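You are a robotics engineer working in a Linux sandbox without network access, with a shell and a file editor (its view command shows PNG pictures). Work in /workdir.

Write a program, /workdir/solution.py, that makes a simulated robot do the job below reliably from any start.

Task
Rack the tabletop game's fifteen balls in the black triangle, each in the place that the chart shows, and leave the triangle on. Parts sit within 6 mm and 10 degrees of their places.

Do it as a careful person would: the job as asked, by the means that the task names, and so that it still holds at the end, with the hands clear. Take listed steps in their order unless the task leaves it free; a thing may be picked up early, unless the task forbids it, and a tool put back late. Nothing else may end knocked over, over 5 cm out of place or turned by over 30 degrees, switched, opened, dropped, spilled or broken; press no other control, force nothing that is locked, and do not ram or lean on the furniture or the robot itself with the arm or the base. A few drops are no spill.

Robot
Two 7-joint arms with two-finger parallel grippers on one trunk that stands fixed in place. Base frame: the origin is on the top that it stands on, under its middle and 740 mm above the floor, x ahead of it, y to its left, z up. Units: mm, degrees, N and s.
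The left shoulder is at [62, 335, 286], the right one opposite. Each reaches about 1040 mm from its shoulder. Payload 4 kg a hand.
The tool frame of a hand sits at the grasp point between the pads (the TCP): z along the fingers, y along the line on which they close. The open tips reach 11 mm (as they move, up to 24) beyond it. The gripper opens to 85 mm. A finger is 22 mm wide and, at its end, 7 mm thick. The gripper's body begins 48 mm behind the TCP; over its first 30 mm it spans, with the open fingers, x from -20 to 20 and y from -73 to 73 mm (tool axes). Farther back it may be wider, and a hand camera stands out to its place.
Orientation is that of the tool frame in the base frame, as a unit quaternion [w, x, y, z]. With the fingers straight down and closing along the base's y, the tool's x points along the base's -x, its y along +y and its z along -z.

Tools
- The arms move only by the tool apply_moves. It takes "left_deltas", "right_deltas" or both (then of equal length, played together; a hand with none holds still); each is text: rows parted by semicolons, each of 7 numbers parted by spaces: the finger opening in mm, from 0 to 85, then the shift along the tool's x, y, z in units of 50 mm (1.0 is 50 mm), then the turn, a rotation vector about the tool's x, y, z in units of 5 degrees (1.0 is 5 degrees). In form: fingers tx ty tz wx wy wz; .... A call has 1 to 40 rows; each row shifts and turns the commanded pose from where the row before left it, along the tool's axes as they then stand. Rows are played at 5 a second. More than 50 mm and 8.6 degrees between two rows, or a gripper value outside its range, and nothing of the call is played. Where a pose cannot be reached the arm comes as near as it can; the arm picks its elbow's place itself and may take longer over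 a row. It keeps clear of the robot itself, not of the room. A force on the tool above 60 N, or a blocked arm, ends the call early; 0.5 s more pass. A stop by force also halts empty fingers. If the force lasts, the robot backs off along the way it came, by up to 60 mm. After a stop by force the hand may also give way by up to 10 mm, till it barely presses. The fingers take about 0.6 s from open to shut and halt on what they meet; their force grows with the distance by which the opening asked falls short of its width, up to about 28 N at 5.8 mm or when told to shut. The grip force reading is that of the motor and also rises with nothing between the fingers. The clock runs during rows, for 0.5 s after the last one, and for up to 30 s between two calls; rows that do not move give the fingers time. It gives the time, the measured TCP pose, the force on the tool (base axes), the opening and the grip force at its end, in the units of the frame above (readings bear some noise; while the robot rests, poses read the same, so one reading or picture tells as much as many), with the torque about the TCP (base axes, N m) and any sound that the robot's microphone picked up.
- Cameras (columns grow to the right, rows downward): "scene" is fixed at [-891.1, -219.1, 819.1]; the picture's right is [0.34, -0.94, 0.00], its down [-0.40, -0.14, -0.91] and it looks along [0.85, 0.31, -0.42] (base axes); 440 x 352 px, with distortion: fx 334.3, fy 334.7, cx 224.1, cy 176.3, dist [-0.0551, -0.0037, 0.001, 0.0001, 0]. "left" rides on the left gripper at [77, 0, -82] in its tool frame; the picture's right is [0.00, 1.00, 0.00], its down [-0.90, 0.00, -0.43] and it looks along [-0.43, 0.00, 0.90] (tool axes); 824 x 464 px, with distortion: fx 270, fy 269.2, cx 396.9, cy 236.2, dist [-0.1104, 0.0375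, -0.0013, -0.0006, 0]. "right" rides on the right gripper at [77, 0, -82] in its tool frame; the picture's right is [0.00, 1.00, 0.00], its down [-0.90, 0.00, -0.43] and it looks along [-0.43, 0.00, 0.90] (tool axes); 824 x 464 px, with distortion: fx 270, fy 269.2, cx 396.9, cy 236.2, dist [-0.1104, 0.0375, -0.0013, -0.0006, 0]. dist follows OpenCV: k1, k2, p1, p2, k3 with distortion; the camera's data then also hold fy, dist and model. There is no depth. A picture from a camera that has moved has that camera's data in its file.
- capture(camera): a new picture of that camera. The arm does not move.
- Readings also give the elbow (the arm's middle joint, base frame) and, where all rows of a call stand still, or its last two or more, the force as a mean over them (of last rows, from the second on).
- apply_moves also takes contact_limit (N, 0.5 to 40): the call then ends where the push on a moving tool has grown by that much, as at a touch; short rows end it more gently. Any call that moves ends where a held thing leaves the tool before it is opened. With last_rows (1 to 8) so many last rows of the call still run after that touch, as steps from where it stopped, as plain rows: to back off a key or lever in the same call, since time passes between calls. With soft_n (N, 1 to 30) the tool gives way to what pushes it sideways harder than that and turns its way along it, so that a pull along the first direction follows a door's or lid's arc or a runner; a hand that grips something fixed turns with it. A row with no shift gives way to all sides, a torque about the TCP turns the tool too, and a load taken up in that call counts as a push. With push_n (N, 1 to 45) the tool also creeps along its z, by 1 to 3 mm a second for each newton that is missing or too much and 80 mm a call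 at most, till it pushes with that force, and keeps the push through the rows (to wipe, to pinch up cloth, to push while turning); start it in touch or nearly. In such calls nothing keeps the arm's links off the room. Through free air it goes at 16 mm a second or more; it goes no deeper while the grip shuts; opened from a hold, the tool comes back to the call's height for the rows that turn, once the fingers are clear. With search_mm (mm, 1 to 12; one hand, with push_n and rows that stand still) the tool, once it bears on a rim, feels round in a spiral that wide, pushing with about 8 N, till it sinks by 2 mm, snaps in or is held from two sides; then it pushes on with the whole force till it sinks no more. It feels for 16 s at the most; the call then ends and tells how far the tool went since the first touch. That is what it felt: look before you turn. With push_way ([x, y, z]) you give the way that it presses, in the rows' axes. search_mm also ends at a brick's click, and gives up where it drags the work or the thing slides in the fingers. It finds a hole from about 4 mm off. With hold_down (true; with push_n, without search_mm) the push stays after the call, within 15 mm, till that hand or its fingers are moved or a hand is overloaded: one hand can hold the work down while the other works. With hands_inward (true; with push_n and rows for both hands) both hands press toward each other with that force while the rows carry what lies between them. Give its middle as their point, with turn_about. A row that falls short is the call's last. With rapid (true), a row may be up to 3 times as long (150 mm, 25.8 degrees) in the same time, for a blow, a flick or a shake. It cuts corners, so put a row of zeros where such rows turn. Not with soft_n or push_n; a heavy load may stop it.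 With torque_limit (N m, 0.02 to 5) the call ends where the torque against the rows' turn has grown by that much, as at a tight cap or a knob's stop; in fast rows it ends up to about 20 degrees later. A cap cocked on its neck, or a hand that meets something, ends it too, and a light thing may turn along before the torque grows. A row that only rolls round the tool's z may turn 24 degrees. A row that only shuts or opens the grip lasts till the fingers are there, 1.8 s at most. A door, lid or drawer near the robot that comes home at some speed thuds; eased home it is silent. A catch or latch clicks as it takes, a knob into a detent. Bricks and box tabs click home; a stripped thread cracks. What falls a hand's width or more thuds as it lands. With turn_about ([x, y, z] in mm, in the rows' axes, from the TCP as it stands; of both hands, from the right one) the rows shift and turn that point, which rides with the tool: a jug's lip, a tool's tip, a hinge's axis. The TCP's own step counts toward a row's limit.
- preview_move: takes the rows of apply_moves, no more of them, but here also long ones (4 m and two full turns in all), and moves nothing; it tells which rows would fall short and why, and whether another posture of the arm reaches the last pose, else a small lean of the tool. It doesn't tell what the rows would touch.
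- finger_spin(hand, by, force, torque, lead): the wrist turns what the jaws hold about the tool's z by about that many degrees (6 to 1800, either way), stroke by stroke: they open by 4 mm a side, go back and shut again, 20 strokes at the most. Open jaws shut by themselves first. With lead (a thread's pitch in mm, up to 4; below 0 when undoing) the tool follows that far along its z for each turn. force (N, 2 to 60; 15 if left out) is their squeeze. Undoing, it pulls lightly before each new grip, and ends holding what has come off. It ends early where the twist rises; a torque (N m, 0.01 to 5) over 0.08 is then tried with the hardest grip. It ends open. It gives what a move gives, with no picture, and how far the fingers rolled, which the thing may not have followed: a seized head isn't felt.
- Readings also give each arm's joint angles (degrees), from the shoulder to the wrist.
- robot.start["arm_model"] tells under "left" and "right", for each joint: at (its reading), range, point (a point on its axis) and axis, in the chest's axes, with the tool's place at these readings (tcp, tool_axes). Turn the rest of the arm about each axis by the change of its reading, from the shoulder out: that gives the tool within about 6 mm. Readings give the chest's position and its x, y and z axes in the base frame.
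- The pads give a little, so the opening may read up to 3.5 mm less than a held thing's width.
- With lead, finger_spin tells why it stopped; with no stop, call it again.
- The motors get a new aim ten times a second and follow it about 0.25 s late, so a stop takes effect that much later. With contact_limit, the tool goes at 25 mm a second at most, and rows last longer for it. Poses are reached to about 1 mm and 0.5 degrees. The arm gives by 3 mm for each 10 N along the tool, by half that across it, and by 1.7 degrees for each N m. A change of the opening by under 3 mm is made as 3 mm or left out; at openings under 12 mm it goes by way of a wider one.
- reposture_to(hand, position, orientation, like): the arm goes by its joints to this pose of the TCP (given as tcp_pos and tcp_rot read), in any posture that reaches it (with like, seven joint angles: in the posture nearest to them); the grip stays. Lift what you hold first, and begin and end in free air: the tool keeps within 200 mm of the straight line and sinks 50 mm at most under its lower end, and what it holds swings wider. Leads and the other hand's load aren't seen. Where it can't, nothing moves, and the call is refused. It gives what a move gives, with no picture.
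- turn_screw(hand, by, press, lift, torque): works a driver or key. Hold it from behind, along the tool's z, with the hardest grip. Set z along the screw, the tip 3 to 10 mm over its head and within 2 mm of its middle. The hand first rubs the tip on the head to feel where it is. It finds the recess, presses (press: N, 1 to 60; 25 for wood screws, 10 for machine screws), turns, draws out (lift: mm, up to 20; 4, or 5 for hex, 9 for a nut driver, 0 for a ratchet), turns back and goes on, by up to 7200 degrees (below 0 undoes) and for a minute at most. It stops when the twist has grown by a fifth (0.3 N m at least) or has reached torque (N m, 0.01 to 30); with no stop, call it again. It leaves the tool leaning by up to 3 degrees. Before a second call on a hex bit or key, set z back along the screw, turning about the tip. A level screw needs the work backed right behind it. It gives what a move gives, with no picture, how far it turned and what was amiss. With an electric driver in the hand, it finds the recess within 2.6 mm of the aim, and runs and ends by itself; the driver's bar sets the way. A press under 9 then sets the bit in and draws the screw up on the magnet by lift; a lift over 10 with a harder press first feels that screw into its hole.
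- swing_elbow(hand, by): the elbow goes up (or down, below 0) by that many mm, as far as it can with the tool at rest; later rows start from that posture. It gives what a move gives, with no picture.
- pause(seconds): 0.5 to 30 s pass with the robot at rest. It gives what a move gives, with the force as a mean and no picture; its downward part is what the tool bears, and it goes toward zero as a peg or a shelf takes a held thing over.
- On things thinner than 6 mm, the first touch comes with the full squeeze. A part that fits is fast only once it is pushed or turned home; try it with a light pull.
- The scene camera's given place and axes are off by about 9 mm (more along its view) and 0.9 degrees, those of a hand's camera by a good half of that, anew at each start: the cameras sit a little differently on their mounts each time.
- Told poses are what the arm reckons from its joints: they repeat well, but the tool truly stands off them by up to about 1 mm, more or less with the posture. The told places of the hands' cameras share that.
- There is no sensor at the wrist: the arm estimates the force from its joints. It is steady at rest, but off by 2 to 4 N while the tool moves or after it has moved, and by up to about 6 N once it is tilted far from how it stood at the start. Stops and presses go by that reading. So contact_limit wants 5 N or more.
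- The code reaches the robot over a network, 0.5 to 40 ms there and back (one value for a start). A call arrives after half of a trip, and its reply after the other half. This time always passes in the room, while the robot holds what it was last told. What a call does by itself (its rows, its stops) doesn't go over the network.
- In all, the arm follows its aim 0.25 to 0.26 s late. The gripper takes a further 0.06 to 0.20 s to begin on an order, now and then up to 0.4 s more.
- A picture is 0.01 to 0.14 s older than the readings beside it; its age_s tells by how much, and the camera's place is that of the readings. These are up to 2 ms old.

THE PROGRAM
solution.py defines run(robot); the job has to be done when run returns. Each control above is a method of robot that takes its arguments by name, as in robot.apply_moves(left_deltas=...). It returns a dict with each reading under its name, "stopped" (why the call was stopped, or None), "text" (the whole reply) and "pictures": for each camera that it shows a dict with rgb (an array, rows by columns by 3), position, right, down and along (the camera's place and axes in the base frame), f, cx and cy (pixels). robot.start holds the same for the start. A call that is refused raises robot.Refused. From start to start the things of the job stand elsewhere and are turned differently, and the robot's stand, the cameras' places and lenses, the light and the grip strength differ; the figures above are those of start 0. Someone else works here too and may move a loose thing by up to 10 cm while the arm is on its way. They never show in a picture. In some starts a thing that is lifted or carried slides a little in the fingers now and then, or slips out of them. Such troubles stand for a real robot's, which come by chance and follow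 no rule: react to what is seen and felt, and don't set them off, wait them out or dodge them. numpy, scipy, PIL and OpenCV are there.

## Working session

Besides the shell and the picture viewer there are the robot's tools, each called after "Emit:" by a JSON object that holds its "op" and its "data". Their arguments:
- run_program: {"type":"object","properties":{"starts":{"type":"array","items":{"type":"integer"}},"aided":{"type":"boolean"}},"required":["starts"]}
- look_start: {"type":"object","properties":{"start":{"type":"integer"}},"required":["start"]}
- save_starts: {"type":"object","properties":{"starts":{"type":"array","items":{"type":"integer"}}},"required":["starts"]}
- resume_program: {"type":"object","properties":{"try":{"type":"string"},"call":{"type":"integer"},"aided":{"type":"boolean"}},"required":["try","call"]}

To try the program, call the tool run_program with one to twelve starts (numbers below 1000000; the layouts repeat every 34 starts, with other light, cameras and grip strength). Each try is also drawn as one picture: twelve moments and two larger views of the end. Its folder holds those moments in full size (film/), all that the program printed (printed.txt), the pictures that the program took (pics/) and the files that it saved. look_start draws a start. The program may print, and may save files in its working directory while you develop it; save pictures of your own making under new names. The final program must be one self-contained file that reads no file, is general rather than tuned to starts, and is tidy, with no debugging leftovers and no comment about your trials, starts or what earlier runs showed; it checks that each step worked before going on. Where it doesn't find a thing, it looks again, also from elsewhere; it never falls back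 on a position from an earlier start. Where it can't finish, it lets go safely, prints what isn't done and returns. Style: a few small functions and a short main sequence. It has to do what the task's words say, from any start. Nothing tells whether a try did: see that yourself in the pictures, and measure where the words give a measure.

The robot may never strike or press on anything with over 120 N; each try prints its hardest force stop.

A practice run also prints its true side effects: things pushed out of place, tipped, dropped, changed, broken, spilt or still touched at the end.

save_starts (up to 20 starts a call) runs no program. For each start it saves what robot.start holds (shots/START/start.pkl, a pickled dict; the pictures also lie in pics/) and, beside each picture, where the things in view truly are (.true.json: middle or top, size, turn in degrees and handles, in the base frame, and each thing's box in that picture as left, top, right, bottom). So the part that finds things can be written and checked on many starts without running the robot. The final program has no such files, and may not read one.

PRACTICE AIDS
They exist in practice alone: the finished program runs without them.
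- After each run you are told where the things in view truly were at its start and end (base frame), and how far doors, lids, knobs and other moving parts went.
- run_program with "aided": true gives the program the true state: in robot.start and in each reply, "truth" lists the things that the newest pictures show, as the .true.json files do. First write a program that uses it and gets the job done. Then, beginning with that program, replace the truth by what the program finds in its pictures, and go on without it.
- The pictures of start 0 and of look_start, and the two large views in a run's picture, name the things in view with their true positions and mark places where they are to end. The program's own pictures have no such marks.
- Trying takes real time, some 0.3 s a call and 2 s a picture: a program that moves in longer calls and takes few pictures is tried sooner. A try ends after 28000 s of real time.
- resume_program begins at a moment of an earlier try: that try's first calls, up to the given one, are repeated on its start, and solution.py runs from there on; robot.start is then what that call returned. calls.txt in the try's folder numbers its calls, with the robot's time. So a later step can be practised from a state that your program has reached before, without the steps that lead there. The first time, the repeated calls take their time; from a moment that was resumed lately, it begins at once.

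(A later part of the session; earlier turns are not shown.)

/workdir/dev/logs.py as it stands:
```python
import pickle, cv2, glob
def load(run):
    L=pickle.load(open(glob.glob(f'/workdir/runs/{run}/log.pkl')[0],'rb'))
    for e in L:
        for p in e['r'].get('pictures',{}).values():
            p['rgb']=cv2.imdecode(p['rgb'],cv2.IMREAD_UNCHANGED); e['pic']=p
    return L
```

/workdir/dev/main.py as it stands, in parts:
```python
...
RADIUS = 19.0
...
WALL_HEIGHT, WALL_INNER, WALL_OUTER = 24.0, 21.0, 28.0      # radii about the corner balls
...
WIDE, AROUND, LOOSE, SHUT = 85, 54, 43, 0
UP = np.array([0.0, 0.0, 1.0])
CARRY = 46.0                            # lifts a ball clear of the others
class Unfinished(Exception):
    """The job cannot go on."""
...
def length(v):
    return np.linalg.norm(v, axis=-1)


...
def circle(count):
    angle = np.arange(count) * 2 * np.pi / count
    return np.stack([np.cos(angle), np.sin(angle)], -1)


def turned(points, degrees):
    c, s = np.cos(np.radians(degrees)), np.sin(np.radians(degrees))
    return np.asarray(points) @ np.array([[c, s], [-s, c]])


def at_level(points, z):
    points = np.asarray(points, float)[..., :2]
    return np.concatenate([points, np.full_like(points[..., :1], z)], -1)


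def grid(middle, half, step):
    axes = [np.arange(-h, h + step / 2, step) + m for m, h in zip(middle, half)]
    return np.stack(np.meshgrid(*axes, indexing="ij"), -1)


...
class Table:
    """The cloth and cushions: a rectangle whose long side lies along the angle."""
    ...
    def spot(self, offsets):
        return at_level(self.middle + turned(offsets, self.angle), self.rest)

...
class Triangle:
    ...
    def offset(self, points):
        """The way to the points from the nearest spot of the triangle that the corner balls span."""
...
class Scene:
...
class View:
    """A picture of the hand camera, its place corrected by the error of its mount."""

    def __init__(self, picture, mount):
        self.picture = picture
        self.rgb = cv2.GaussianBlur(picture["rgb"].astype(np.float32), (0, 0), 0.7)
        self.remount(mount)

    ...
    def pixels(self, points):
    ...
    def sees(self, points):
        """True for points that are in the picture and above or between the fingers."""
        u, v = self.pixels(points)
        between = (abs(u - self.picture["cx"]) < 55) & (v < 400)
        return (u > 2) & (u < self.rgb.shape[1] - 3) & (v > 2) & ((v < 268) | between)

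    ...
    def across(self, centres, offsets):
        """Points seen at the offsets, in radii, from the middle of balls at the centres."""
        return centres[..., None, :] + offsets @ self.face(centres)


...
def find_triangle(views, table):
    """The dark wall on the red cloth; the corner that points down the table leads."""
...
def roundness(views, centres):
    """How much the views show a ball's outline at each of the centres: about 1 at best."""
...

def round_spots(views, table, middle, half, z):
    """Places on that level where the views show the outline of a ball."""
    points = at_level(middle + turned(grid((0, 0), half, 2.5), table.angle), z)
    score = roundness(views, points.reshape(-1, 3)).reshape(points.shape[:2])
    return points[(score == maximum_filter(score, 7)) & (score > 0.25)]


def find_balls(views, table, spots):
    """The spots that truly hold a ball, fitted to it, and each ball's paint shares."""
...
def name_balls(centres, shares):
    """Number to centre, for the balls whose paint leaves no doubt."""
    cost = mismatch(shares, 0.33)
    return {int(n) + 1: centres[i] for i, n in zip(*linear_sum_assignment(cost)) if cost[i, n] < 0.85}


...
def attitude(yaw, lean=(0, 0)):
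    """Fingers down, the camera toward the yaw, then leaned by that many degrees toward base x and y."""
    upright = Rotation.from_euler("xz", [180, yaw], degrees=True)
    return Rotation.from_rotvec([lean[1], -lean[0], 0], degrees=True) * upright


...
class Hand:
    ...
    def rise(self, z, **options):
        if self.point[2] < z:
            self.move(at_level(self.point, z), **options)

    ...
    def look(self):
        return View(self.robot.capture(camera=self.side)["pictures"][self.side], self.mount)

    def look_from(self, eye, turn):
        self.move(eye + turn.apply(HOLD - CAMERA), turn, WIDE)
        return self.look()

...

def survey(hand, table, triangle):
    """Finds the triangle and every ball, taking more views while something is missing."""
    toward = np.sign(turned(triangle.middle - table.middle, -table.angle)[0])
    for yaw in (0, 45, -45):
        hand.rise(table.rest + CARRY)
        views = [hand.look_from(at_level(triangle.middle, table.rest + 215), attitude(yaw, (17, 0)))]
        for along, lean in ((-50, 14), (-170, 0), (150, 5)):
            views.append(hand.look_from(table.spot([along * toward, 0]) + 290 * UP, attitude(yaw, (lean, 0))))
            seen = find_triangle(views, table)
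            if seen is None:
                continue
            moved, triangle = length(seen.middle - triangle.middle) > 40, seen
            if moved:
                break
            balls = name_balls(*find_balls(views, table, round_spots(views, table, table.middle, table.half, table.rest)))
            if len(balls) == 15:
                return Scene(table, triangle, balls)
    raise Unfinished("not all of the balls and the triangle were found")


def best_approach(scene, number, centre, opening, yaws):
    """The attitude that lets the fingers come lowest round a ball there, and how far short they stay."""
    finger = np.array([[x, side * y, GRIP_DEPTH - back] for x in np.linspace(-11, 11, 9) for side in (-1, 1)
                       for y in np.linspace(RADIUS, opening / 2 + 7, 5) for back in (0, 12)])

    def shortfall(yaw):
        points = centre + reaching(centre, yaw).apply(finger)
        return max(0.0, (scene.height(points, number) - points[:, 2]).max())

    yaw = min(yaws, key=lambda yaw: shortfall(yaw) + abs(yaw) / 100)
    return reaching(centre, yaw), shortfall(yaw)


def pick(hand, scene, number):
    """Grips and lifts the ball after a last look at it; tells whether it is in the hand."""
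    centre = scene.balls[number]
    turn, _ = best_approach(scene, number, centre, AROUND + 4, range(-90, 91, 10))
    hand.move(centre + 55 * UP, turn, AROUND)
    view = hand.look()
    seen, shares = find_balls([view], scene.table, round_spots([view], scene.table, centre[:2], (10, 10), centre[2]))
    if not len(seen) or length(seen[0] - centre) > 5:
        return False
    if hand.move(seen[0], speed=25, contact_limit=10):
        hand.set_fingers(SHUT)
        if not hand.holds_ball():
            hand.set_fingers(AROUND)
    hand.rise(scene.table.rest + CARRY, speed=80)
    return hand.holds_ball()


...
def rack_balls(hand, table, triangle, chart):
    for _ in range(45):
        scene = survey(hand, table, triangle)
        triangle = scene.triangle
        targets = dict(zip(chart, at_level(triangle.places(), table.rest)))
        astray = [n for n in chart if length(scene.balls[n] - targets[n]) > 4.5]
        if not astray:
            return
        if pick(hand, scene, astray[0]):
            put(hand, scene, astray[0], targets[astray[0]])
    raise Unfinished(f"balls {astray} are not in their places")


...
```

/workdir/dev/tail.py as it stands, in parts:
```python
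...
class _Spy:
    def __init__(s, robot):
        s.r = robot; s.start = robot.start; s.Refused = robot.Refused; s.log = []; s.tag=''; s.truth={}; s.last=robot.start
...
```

Emit:
{"op": "run_program", "data": {"starts": [2], "aided": true}}

```text
start 2: the program ran to its end; ended at 636 s after 454 calls; force stops 0; side effects: none; picture: runs/009_start2/film.png
truly, at the start (base frame, mm): mini one ball middle [455.0, -85.0, 69.0], turned 26.0 degrees; mini nine ball middle [384.0, -259.0, 69.0], turned 32.0 degrees; mini two ball middle [317.0, -258.0, 69.0], turned 34.0 degrees; mini three ball middle [386.0, -89.0, 69.0], turned -9.0 degrees; mini eight ball middle [528.0, -173.0, 69.0], turned 17.0 degrees; mini ten ball middle [529.0, -86.0, 69.0], turned -4.0 degrees; mini eleven ball middle [321.0, -86.0, 69.0], turned -4.0 degrees; mini four ball middle [254.0, -256.0, 69.0], turned 5.0 degrees; mini twelve ball middle [461.0, -173.0, 69.0], turned -18.0 degrees; mini five ball middle [387.0, -169.0, 69.0], turned -29.0 degrees; mini six ball middle [531.0, -253.0, 69.0], turned -3.0 degrees; mini thirteen ball middle [456.0, -257.0, 69.0], turned -17.0 degrees; mini fourteen ball middle [245.0, -87.0, 69.0], turned -9.0 degrees; mini seven ball middle [255.0, -174.0, 69.0], turned -1.0 degrees; mini fifteen ball middle [320.0, -167.0, 69.0], turned 15.0 degrees; rack chart middle [584.0, 246.0, 120.0], turned 17.0 degrees
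truly, at the end (base frame, mm): mini one ball middle [455.0, -85.0, 69.0], turned 26.0 degrees; mini nine ball middle [384.0, -259.0, 69.0], turned 32.0 degrees; mini two ball middle [317.0, -258.0, 69.0], turned 34.0 degrees; mini three ball middle [386.0, -89.0, 69.0], turned -9.0 degrees; mini eight ball middle [528.0, -173.0, 69.0], turned 17.0 degrees; mini ten ball middle [529.0, -86.0, 69.0], turned -4.0 degrees; mini eleven ball middle [712.0, -222.0, 69.0], turned 56.0 degrees; mini four ball middle [711.0, -183.0, 69.0], turned 64.0 degrees; mini twelve ball middle [710.0, -145.0, 69.0], turned -18.0 degrees; mini five ball middle [711.0, -106.0, 69.0], turned -89.0 degrees; mini six ball middle [531.0, -253.0, 69.0], turned -3.0 degrees; mini thirteen ball middle [745.0, -203.0, 69.0], turned -77.0 degrees; mini fourteen ball middle [745.0, -164.0, 69.0], turned -9.0 degrees; mini seven ball middle [745.0, -126.0, 69.0], turned 58.0 degrees; mini fifteen ball middle [745.0, -87.0, 69.0], turned 75.0 degrees; black triangle middle [678.0, -165.0, 62.0], turned 90.0 degrees
7] max 8.5 J [126, 27, 120, 118, -24, 78, 2]
[592s #421 cpu0.0] pick (15, False, 54.3) J [29, 69, 50, 25, -47, 89, 30]
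[598s #427 cpu1.1] survey n=15 tri=[ 700.5 -163.9] -0.0 err mean [0.6 1.3 0.7] max 8.5 J [126, 27, 120, 118, -24, 78, 2]
[602s #429 cpu0.0] pick (15, False, 54.3) J [29, 69, 50, 25, -47, 89, 30]
[609s #435 cpu1.1] survey n=15 tri=[ 700.2 -164. ] -0.0 err mean [0.6 1.2 0.7] max 8.5 J [127, 27, 120, 118, -24, 77, 2]
[613s #437 cpu0.0] pick (15, False, 54.3) J [29, 69, 51, 25, -47, 89, 30]
[619s #443 cpu1.1] survey n=15 tri=[ 700.6 -163.9] 0.0 err mean [0.7 1.5 0.7] max 8.6 J [126, 28, 120, 118, -24, 78, 2]
[624s #445 cpu0.0] pick (15, False, 54.3) J [28, 69, 49, 25, -46, 89, 30]
[630s #451 cpu1.0] survey n=15 tri=[ 700.6 -164. ] 0.0 err mean [0.7 1.3 0.7] max 8.5 J [127, 28, 120, 118, -24, 78, 2]
[634s #453 cpu0.0] pick (15, False, 54.3) J [28, 69, 47, 25, -44, 89, 30]
Not done: balls [15, 6, 2, 9, 10, 3, 1, 8] are not in their places
clock 636.1 calls 454 pictures 196
............................................................................................................................................................................................................................................................................................................................................................................................................................................................................................................................................................................................................................................................................................................................................................................................................................................................................................................................................................................................................................................................................................................................................................................................................................................................................................................................................................................................................................................................................................................................................................
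```

```bash
cd /workdir; cut -c1-330 runs/009_start2/printed.txt | head -45
```

```text
[17s #5 cpu0.0] locate_table Table(middle=array([ 508., -159.]), angle=0.0, half=array([358., 184.]), cloth=50.0) J [21, 26, 20, 59, -16, 96, -95]
[19s #7 cpu0.2] locate_chart [14, 12, 7, 4, 13, 5, 11, 15, 6, 2, 9, 10, 3, 1, 8] J [13, 34, 4, 82, -57, 67, -75]
solution.py:82: RuntimeWarning: Mean of empty slice.
  return fit, weight.mean()
numpy/_core/_methods.py:144: RuntimeWarning: invalid value encountered in scalar divide
  ret = ret.dtype.type(ret / rcount)
[34s #19 cpu2.4] calibrate ((Table(middle=array([ 508., -165.]), angle=0.0, half=array([354., 182.]), cloth=np.float64(50.71116286951333)), Triangle(middle=array([ 700., -164.]), angle=np.float64(0.0))), array([-0. , -1.4,  5.6,  0.3, -0.1, -0. ])) J [32, 12, 1, 121, 22, 30, -48]
[42s #25 cpu0.9] survey n=15 tri=[ 700.3 -163.7] -0.1 err mean [0.2 1.1 0.7] max 1.9 J [28, -4, -10, 116, -1, 68, -38]
[50s #30 cpu0.0] pick (14, True, 38.0) J [40, 16, -16, 126, 7, 38, -60]
[61s #36 cpu0.0] put (14, array([ 745. , -163.7,   69.7]), None, array([ 745., -163.,   69.])) J [12, 66, -8, 26, 7, 87, -15]
[67s #42 cpu1.0] survey n=15 tri=[ 700.1 -164. ] -0.1 err mean [-0.   1.1  0.7] max 2.0 J [24, -4, -14, 116, -1, 68, -38]
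[75s #47 cpu0.0] pick (12, True, 38.0) J [17, 29, -7, 104, 4, 48, -25]
[84s #53 cpu0.0] put (12, array([ 711.3, -144.7,   69.7]), None, array([ 710., -144.,   69.])) J [14, 61, -4, 38, 3, 81, -17]
[90s #60 cpu1.0] survey n=15 tri=[ 700.3 -163.9] -0.1 err mean [0.1 1.  0.7] max 1.9 J [30, -4, -8, 116, -1, 68, -38]
[98s #65 cpu0.0] pick (7, True, 38.0) J [32, 17, -8, 126, 3, 48, -43]
[108s #71 cpu0.0] put (7, array([ 745.1, -125.3,   69.7]), None, array([ 745., -125.,   69.])) J [14, 68, -16, 24, 15, 87, 40]
[115s #77 cpu0.8] survey n=15 tri=[ 700.2 -164.1] -0.1 err mean [0.1 0.9 0.7] max 1.8 J [28, -4, -11, 116, -1, 68, -38]
[125s #82 cpu0.0] pick (4, True, 38.0) J [18, 18, -3, 127, 1, 53, -23]
[135s #88 cpu0.0] put (4, array([ 711.4, -183.4,   69.7]), None, array([ 711., -182.,   69.])) J [8, 59, -14, 43, 13, 79, 42]
[142s #94 cpu0.7] survey n=15 tri=[ 700.2 -164.1] -0.0 err mean [0.1 0.9 0.7] max 1.9 J [34, -4, -5, 116, 0, 68, -38]
[150s #99 cpu0.0] pick (13, True, 38.0) J [14, 25, 5, 110, -3, 45, -7]
[159s #105 cpu0.0] put (13, array([ 744.9, -202.8,   69.7]), None, array([ 745., -203.,   69.])) J [14, 66, 19, 28, -17, 88, -66]
[166s #111 cpu1.0] survey n=15 tri=[ 700.2 -164. ] -0.0 err mean [0.  1.1 0.7] max 2.0 J [44, -4, 5, 116, 0, 68, -40]
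[174s #116 cpu0.0] pick (5, True, 38.0) J [35, 22, 12, 117, -7, 42, -19]
[183s #122 cpu0.0] put (5, array([ 711.4, -105.9,   69.7]), None, array([ 712., -106.,   69.])) J [25, 64, 24, 34, -21, 85, -72]
[190s #128 cpu0.9] survey n=15 tri=[ 700.3 -164.1] -0.1 err mean [0.2 0.9 0.7] max 2.2 J [50, -5, 10, 117, 1, 68, -40]
[198s #133 cpu0.0] pick (11, True, 38.0) J [52, 21, 12, 118, -6, 42, -36]
[208s #139 cpu0.0] put (11, array([ 711.4, -222.2,   69.7]), None, array([ 712., -222.,   69.])) J [9, 57, -2, 45, 2, 77, 50]
[216s #146 cpu1.0] survey n=15 tri=[ 700.1 -164.2] -0.0 err mean [0.1 0.7 0.7] max 2.0 J [50, -4, 10, 116, 1, 68, -40]
[224s #151 cpu0.0] pick (15, True, 38.0) J [45, 16, 16, 127, -7, 39, -24]
[234s #157 cpu0.0] put (15, array([744.8, -86.9,  69.7]), None, array([745., -87.,  69.])) J [20, 67, 2, 25, -1, 84, 41]
[240s #163 cpu1.0] survey n=15 tri=[ 700.4 -164.1] -0.0 err mean [0.5 1.3 0.7] max 8.5 J [52, -5, 12, 117, 1, 68, -41]
[245s #165 cpu0.0] pick (15, False, 54.3) J [22, 66, 12, 24, -12, 84, 22]
[251s #171 cpu0.9] survey n=15 tri=[ 700.6 -163.9] -0.0 err mean [0.4 1.4 0.7] max 8.3 J [61, -5, 20, 117, 2, 68, -42]
[255s #173 cpu0.0] pick (15, False, 54.3) J [23, 66, 18, 24, -17, 85, 24]
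[261s #179 cpu1.0] survey n=15 tri=[ 700.6 -163.6] -0.0 err mean [0.4 1.5 0.7] max 8.9 J [74, -6, 32, 117, 3, 68, -43]
[266s #181 cpu0.0] pick (15, False, 54.3) J [25, 67, 26, 25, -24, 86, 26]
[272s #187 cpu1.0] survey n=15 tri=[ 700.3 -164.1] 0.0 err mean [0.4 1.2 0.7] max 8.3 J [87, -7, 43, 117, 5, 68, -46]
[276s #189 cpu0.0] pick (15, False, 54.3) J [25, 67, 28, 24, -26, 86, 26]
[282s #195 cpu1.0] survey n=15 tri=[ 700.3 -163.9] 0.0 err mean [0.4 1.3 0.7] max 8.3 J [93, -8, 48, 117, 7, 69, -48]
[287s #197 cpu0.0] pick (15, False, 54.3) J [26, 68, 32, 24, -30, 87, 27]
[293s #203 cpu1.0] survey n=15 tri=[ 700.4 -164. ] -0.0 err mean [0.4 1.4 0.7] max 8.2 J [101, -10, 54, 118, 8, 69, -50]
[297s #205 cpu0.0] pick (15, False, 54.3) J [27, 67, 36, 25, -34, 87, 28]
[304s #211 cpu1.0] survey n=15 tri=[ 700.2 -164. ] -0.0 err mean [0.4 1.4 0.7] max 8.6 J [111, -13, 60, 118, 12, 70, -56]
[309s #213 cpu0.0] pick (15, False, 54.3) J [28, 68, 43, 25, -40, 88, 29]
```

View /workdir/runs/009_start2/film.png

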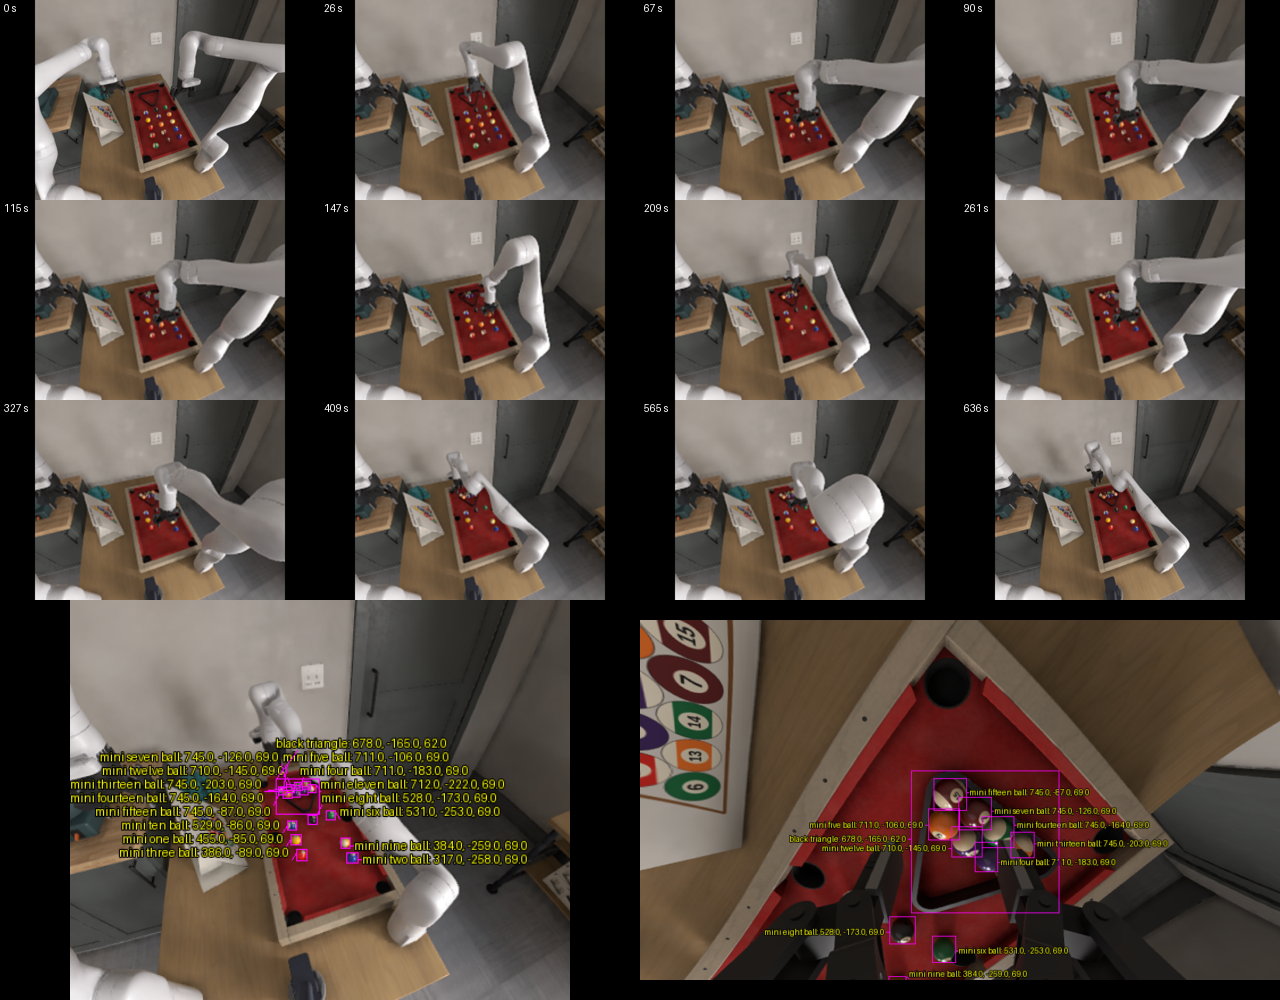

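```bash
cd /workdir; cat > dev/t6.py <<'EOF'
import sys; sys.path.insert(0,'/workdir/dev')
from main import *
import logs
np.set_printoptions(precision=2,suppress=True,linewidth=200)
L=logs.load('009_start2')
mount=np.array([0,-1.4,5.6,.3,-.1,0]); tb=Table(np.array([508,-165.]),0,np.array([354,182.]),50.7)
idx=[i for i,e in enumerate(L) if 'pic' in e and 157<=i<165]
print(idx,[L[i]['who'][-3:] for i in idx])
V=[View(L[i]['pic'],mount) for i in idx]
c,sh=find_balls(V[:3],tb,round_spots(V[:3],tb,tb.middle,tb.half,tb.rest))
tiles=[]
for v in V:
    im=cv2.resize(v.picture['rgb'],None,fx=4,fy=4,interpolation=cv2.INTER_CUBIC)
    for p in c:
        u,w=v.pixels(v.across(p,circle(24)))
        for a,b in zip(u,w): cv2.circle(im,(int(a*4+1.5),int(b*4+1.5)),1,(0,255,0),-1)
    u,w=v.pixels(np.array([715,-150,69.]))
    tiles.append(cv2.getRectSubPix(im,(900,600),(float(u*4),float(w*4))))
cv2.imwrite('/tmp/a.png',np.vstack([np.hstack(tiles[:2]),np.hstack(tiles[2:4])])[...,::-1])
cv2.imwrite('/tmp/b.png',np.vstack([np.hstack([v.picture['rgb'] for v in V[:2]]),np.hstack([v.picture['rgb'] for v in V[2:4]])])[...,::-1])
EOF
python dev/t6.py
```

```text
[158, 160, 162, 164] [['survey', 'look_from', 'look'], ['survey', 'look_from', 'look'], ['survey', 'look_from', 'look'], ['g', 'pick', 'look']]
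```

View /tmp/a.png

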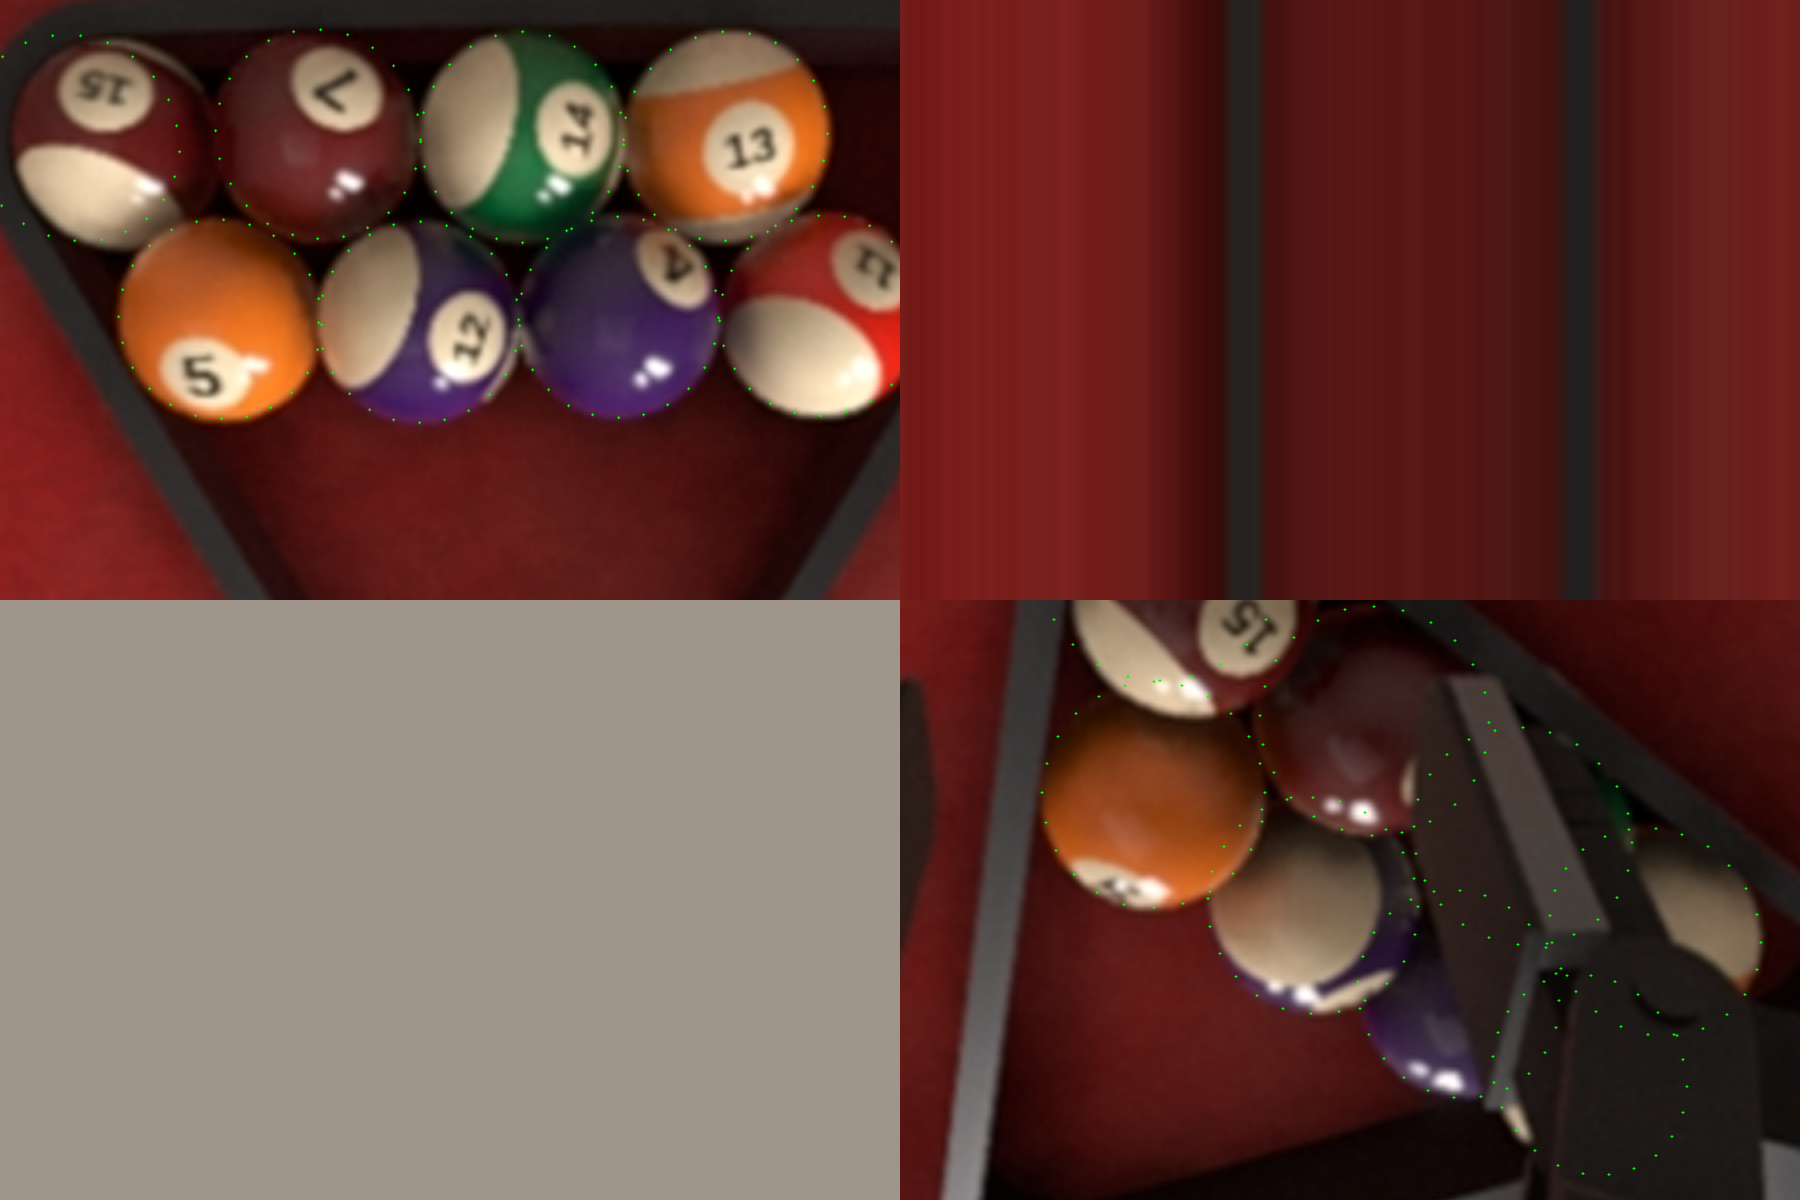

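View /tmp/b.png

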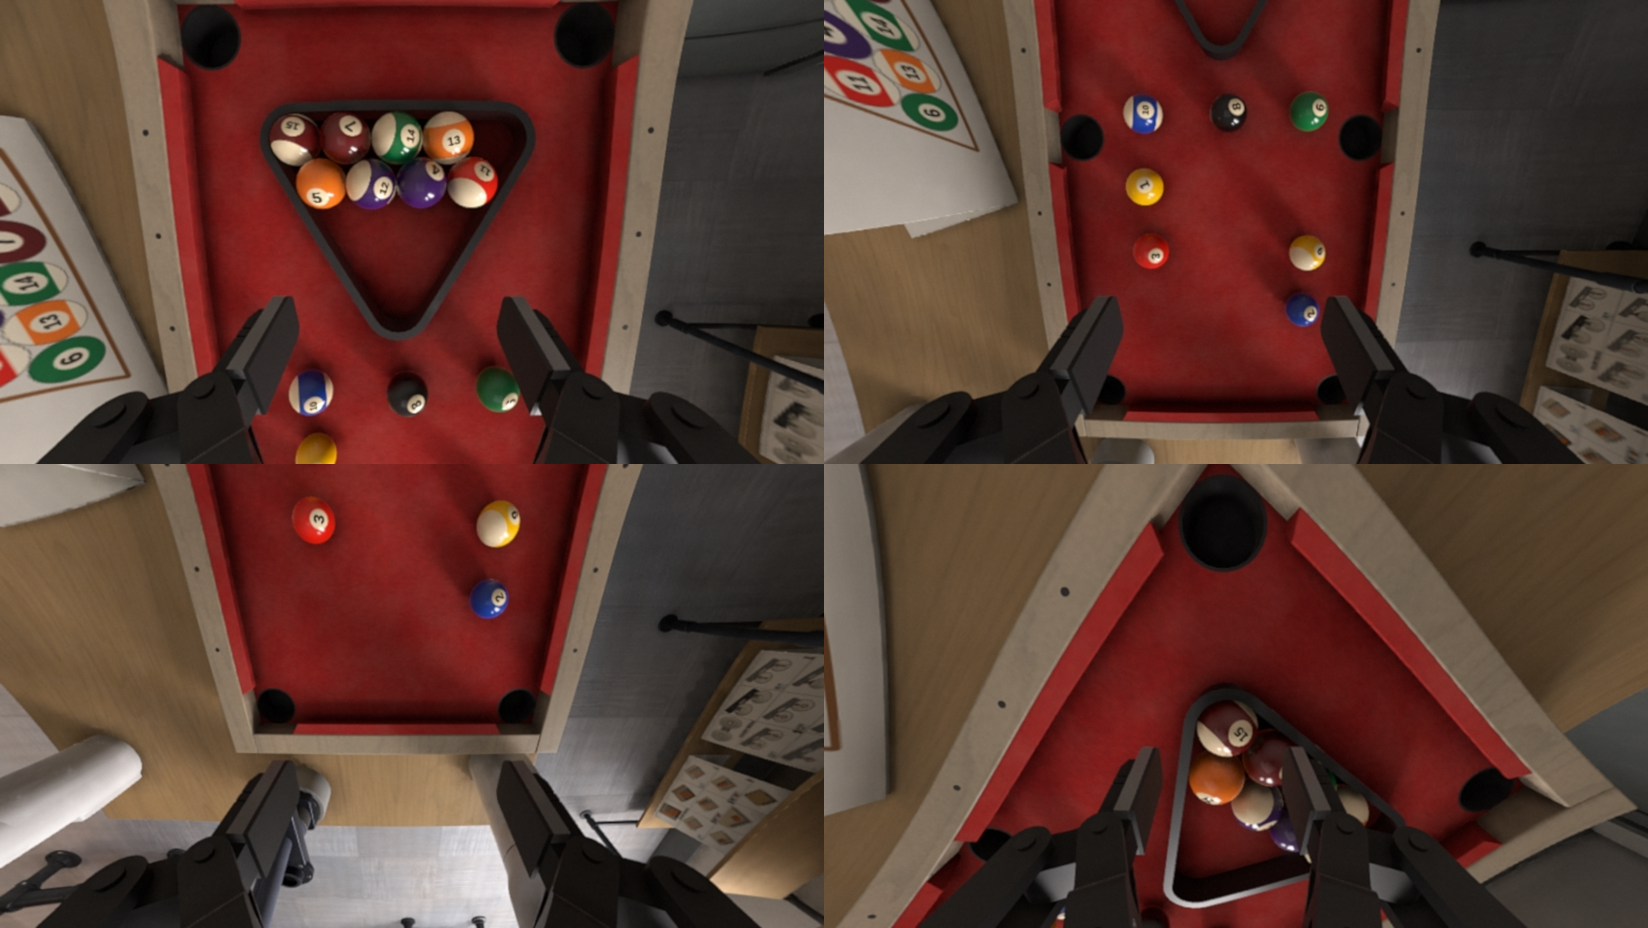

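```bash
cd /workdir; python - <<'EOF'
s=open('dev/main.py').read()
s=s.replace('''def round_spots(views, table, middle, half, z):
    """Places on that level where the views show the outline of a ball."""
    points = at_level(middle + turned(grid((0, 0), half, 2.5), table.angle), z)
    score = roundness(views, points.reshape(-1, 3)).reshape(points.shape[:2])
''','''def round_spots(views, table, middle, half, z, triangle=None):
    """Places on that level where the views show the outline of a ball."""
    points = at_level(middle + turned(grid((0, 0), half, 2.5), table.angle), z)
    score = roundness(views, points.reshape(-1, 3)).reshape(points.shape[:2])
    if triangle:
        reach = length(triangle.offset(points))
        score[(reach > WALL_INNER - RADIUS + 1.5) & (reach < WALL_OUTER + RADIUS - 2)] = 0
''')
a=s.index('def survey('); b=s.index('def best_approach')
s=s[:a]+'''def survey(hand, table, triangle):
    """Finds the triangle and every ball, taking more views while something is missing."""
    for yaw in (0, 45, -45):
        hand.rise(table.rest + CARRY)
        above = at_level(triangle.middle, table.rest)
        views = [hand.look_from(above + [10, 0, 215], attitude(yaw, (17, 0))),
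                 hand.look_from(above + [-90, 0, 290], attitude(yaw, (15, 0))),
                 hand.look_from(table.spot([10, 0]) + 300 * UP, attitude(yaw, (-12, 0)))]
        seen = find_triangle(views, table)
        if seen is None:
            continue
        moved, triangle = length(seen.middle - triangle.middle) > 40, seen
        if moved:
            continue
        balls = name_balls(*find_balls(views, table, round_spots(views, table, table.middle, table.half, table.rest, triangle)))
        if len(balls) == 15:
            return Scene(table, triangle, balls)
    raise Unfinished("not all of the balls and the triangle were found")


'''+s[b:]
s=s.replace("for _ in range(45):","for _ in range(22):")
s=s.replace("(10, 10), centre[2]))","(10, 10), centre[2], scene.triangle))")
s=s.replace("between = (abs(u - self.picture[\"cx\"]) < 55) & (v < 400)","between = (abs(u - self.picture[\"cx\"]) < self.gap) & (v < 440)")
s=s.replace("def __init__(self, picture, mount):\n        self.picture = picture","def __init__(self, picture, mount, gap=WIDE):\n        self.picture, self.gap = picture, gap")
s=s.replace('[self.side], self.mount)','[self.side], self.mount, self.opening)')
open('dev/main.py','w').write(s)
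EOF
cat dev/main.py dev/tail.py > solution.py; python -c "import solution"; rm -rf runs/009_start2/pics runs/008* runs/00[2-7]*/pics
```

```text
(no output)
```

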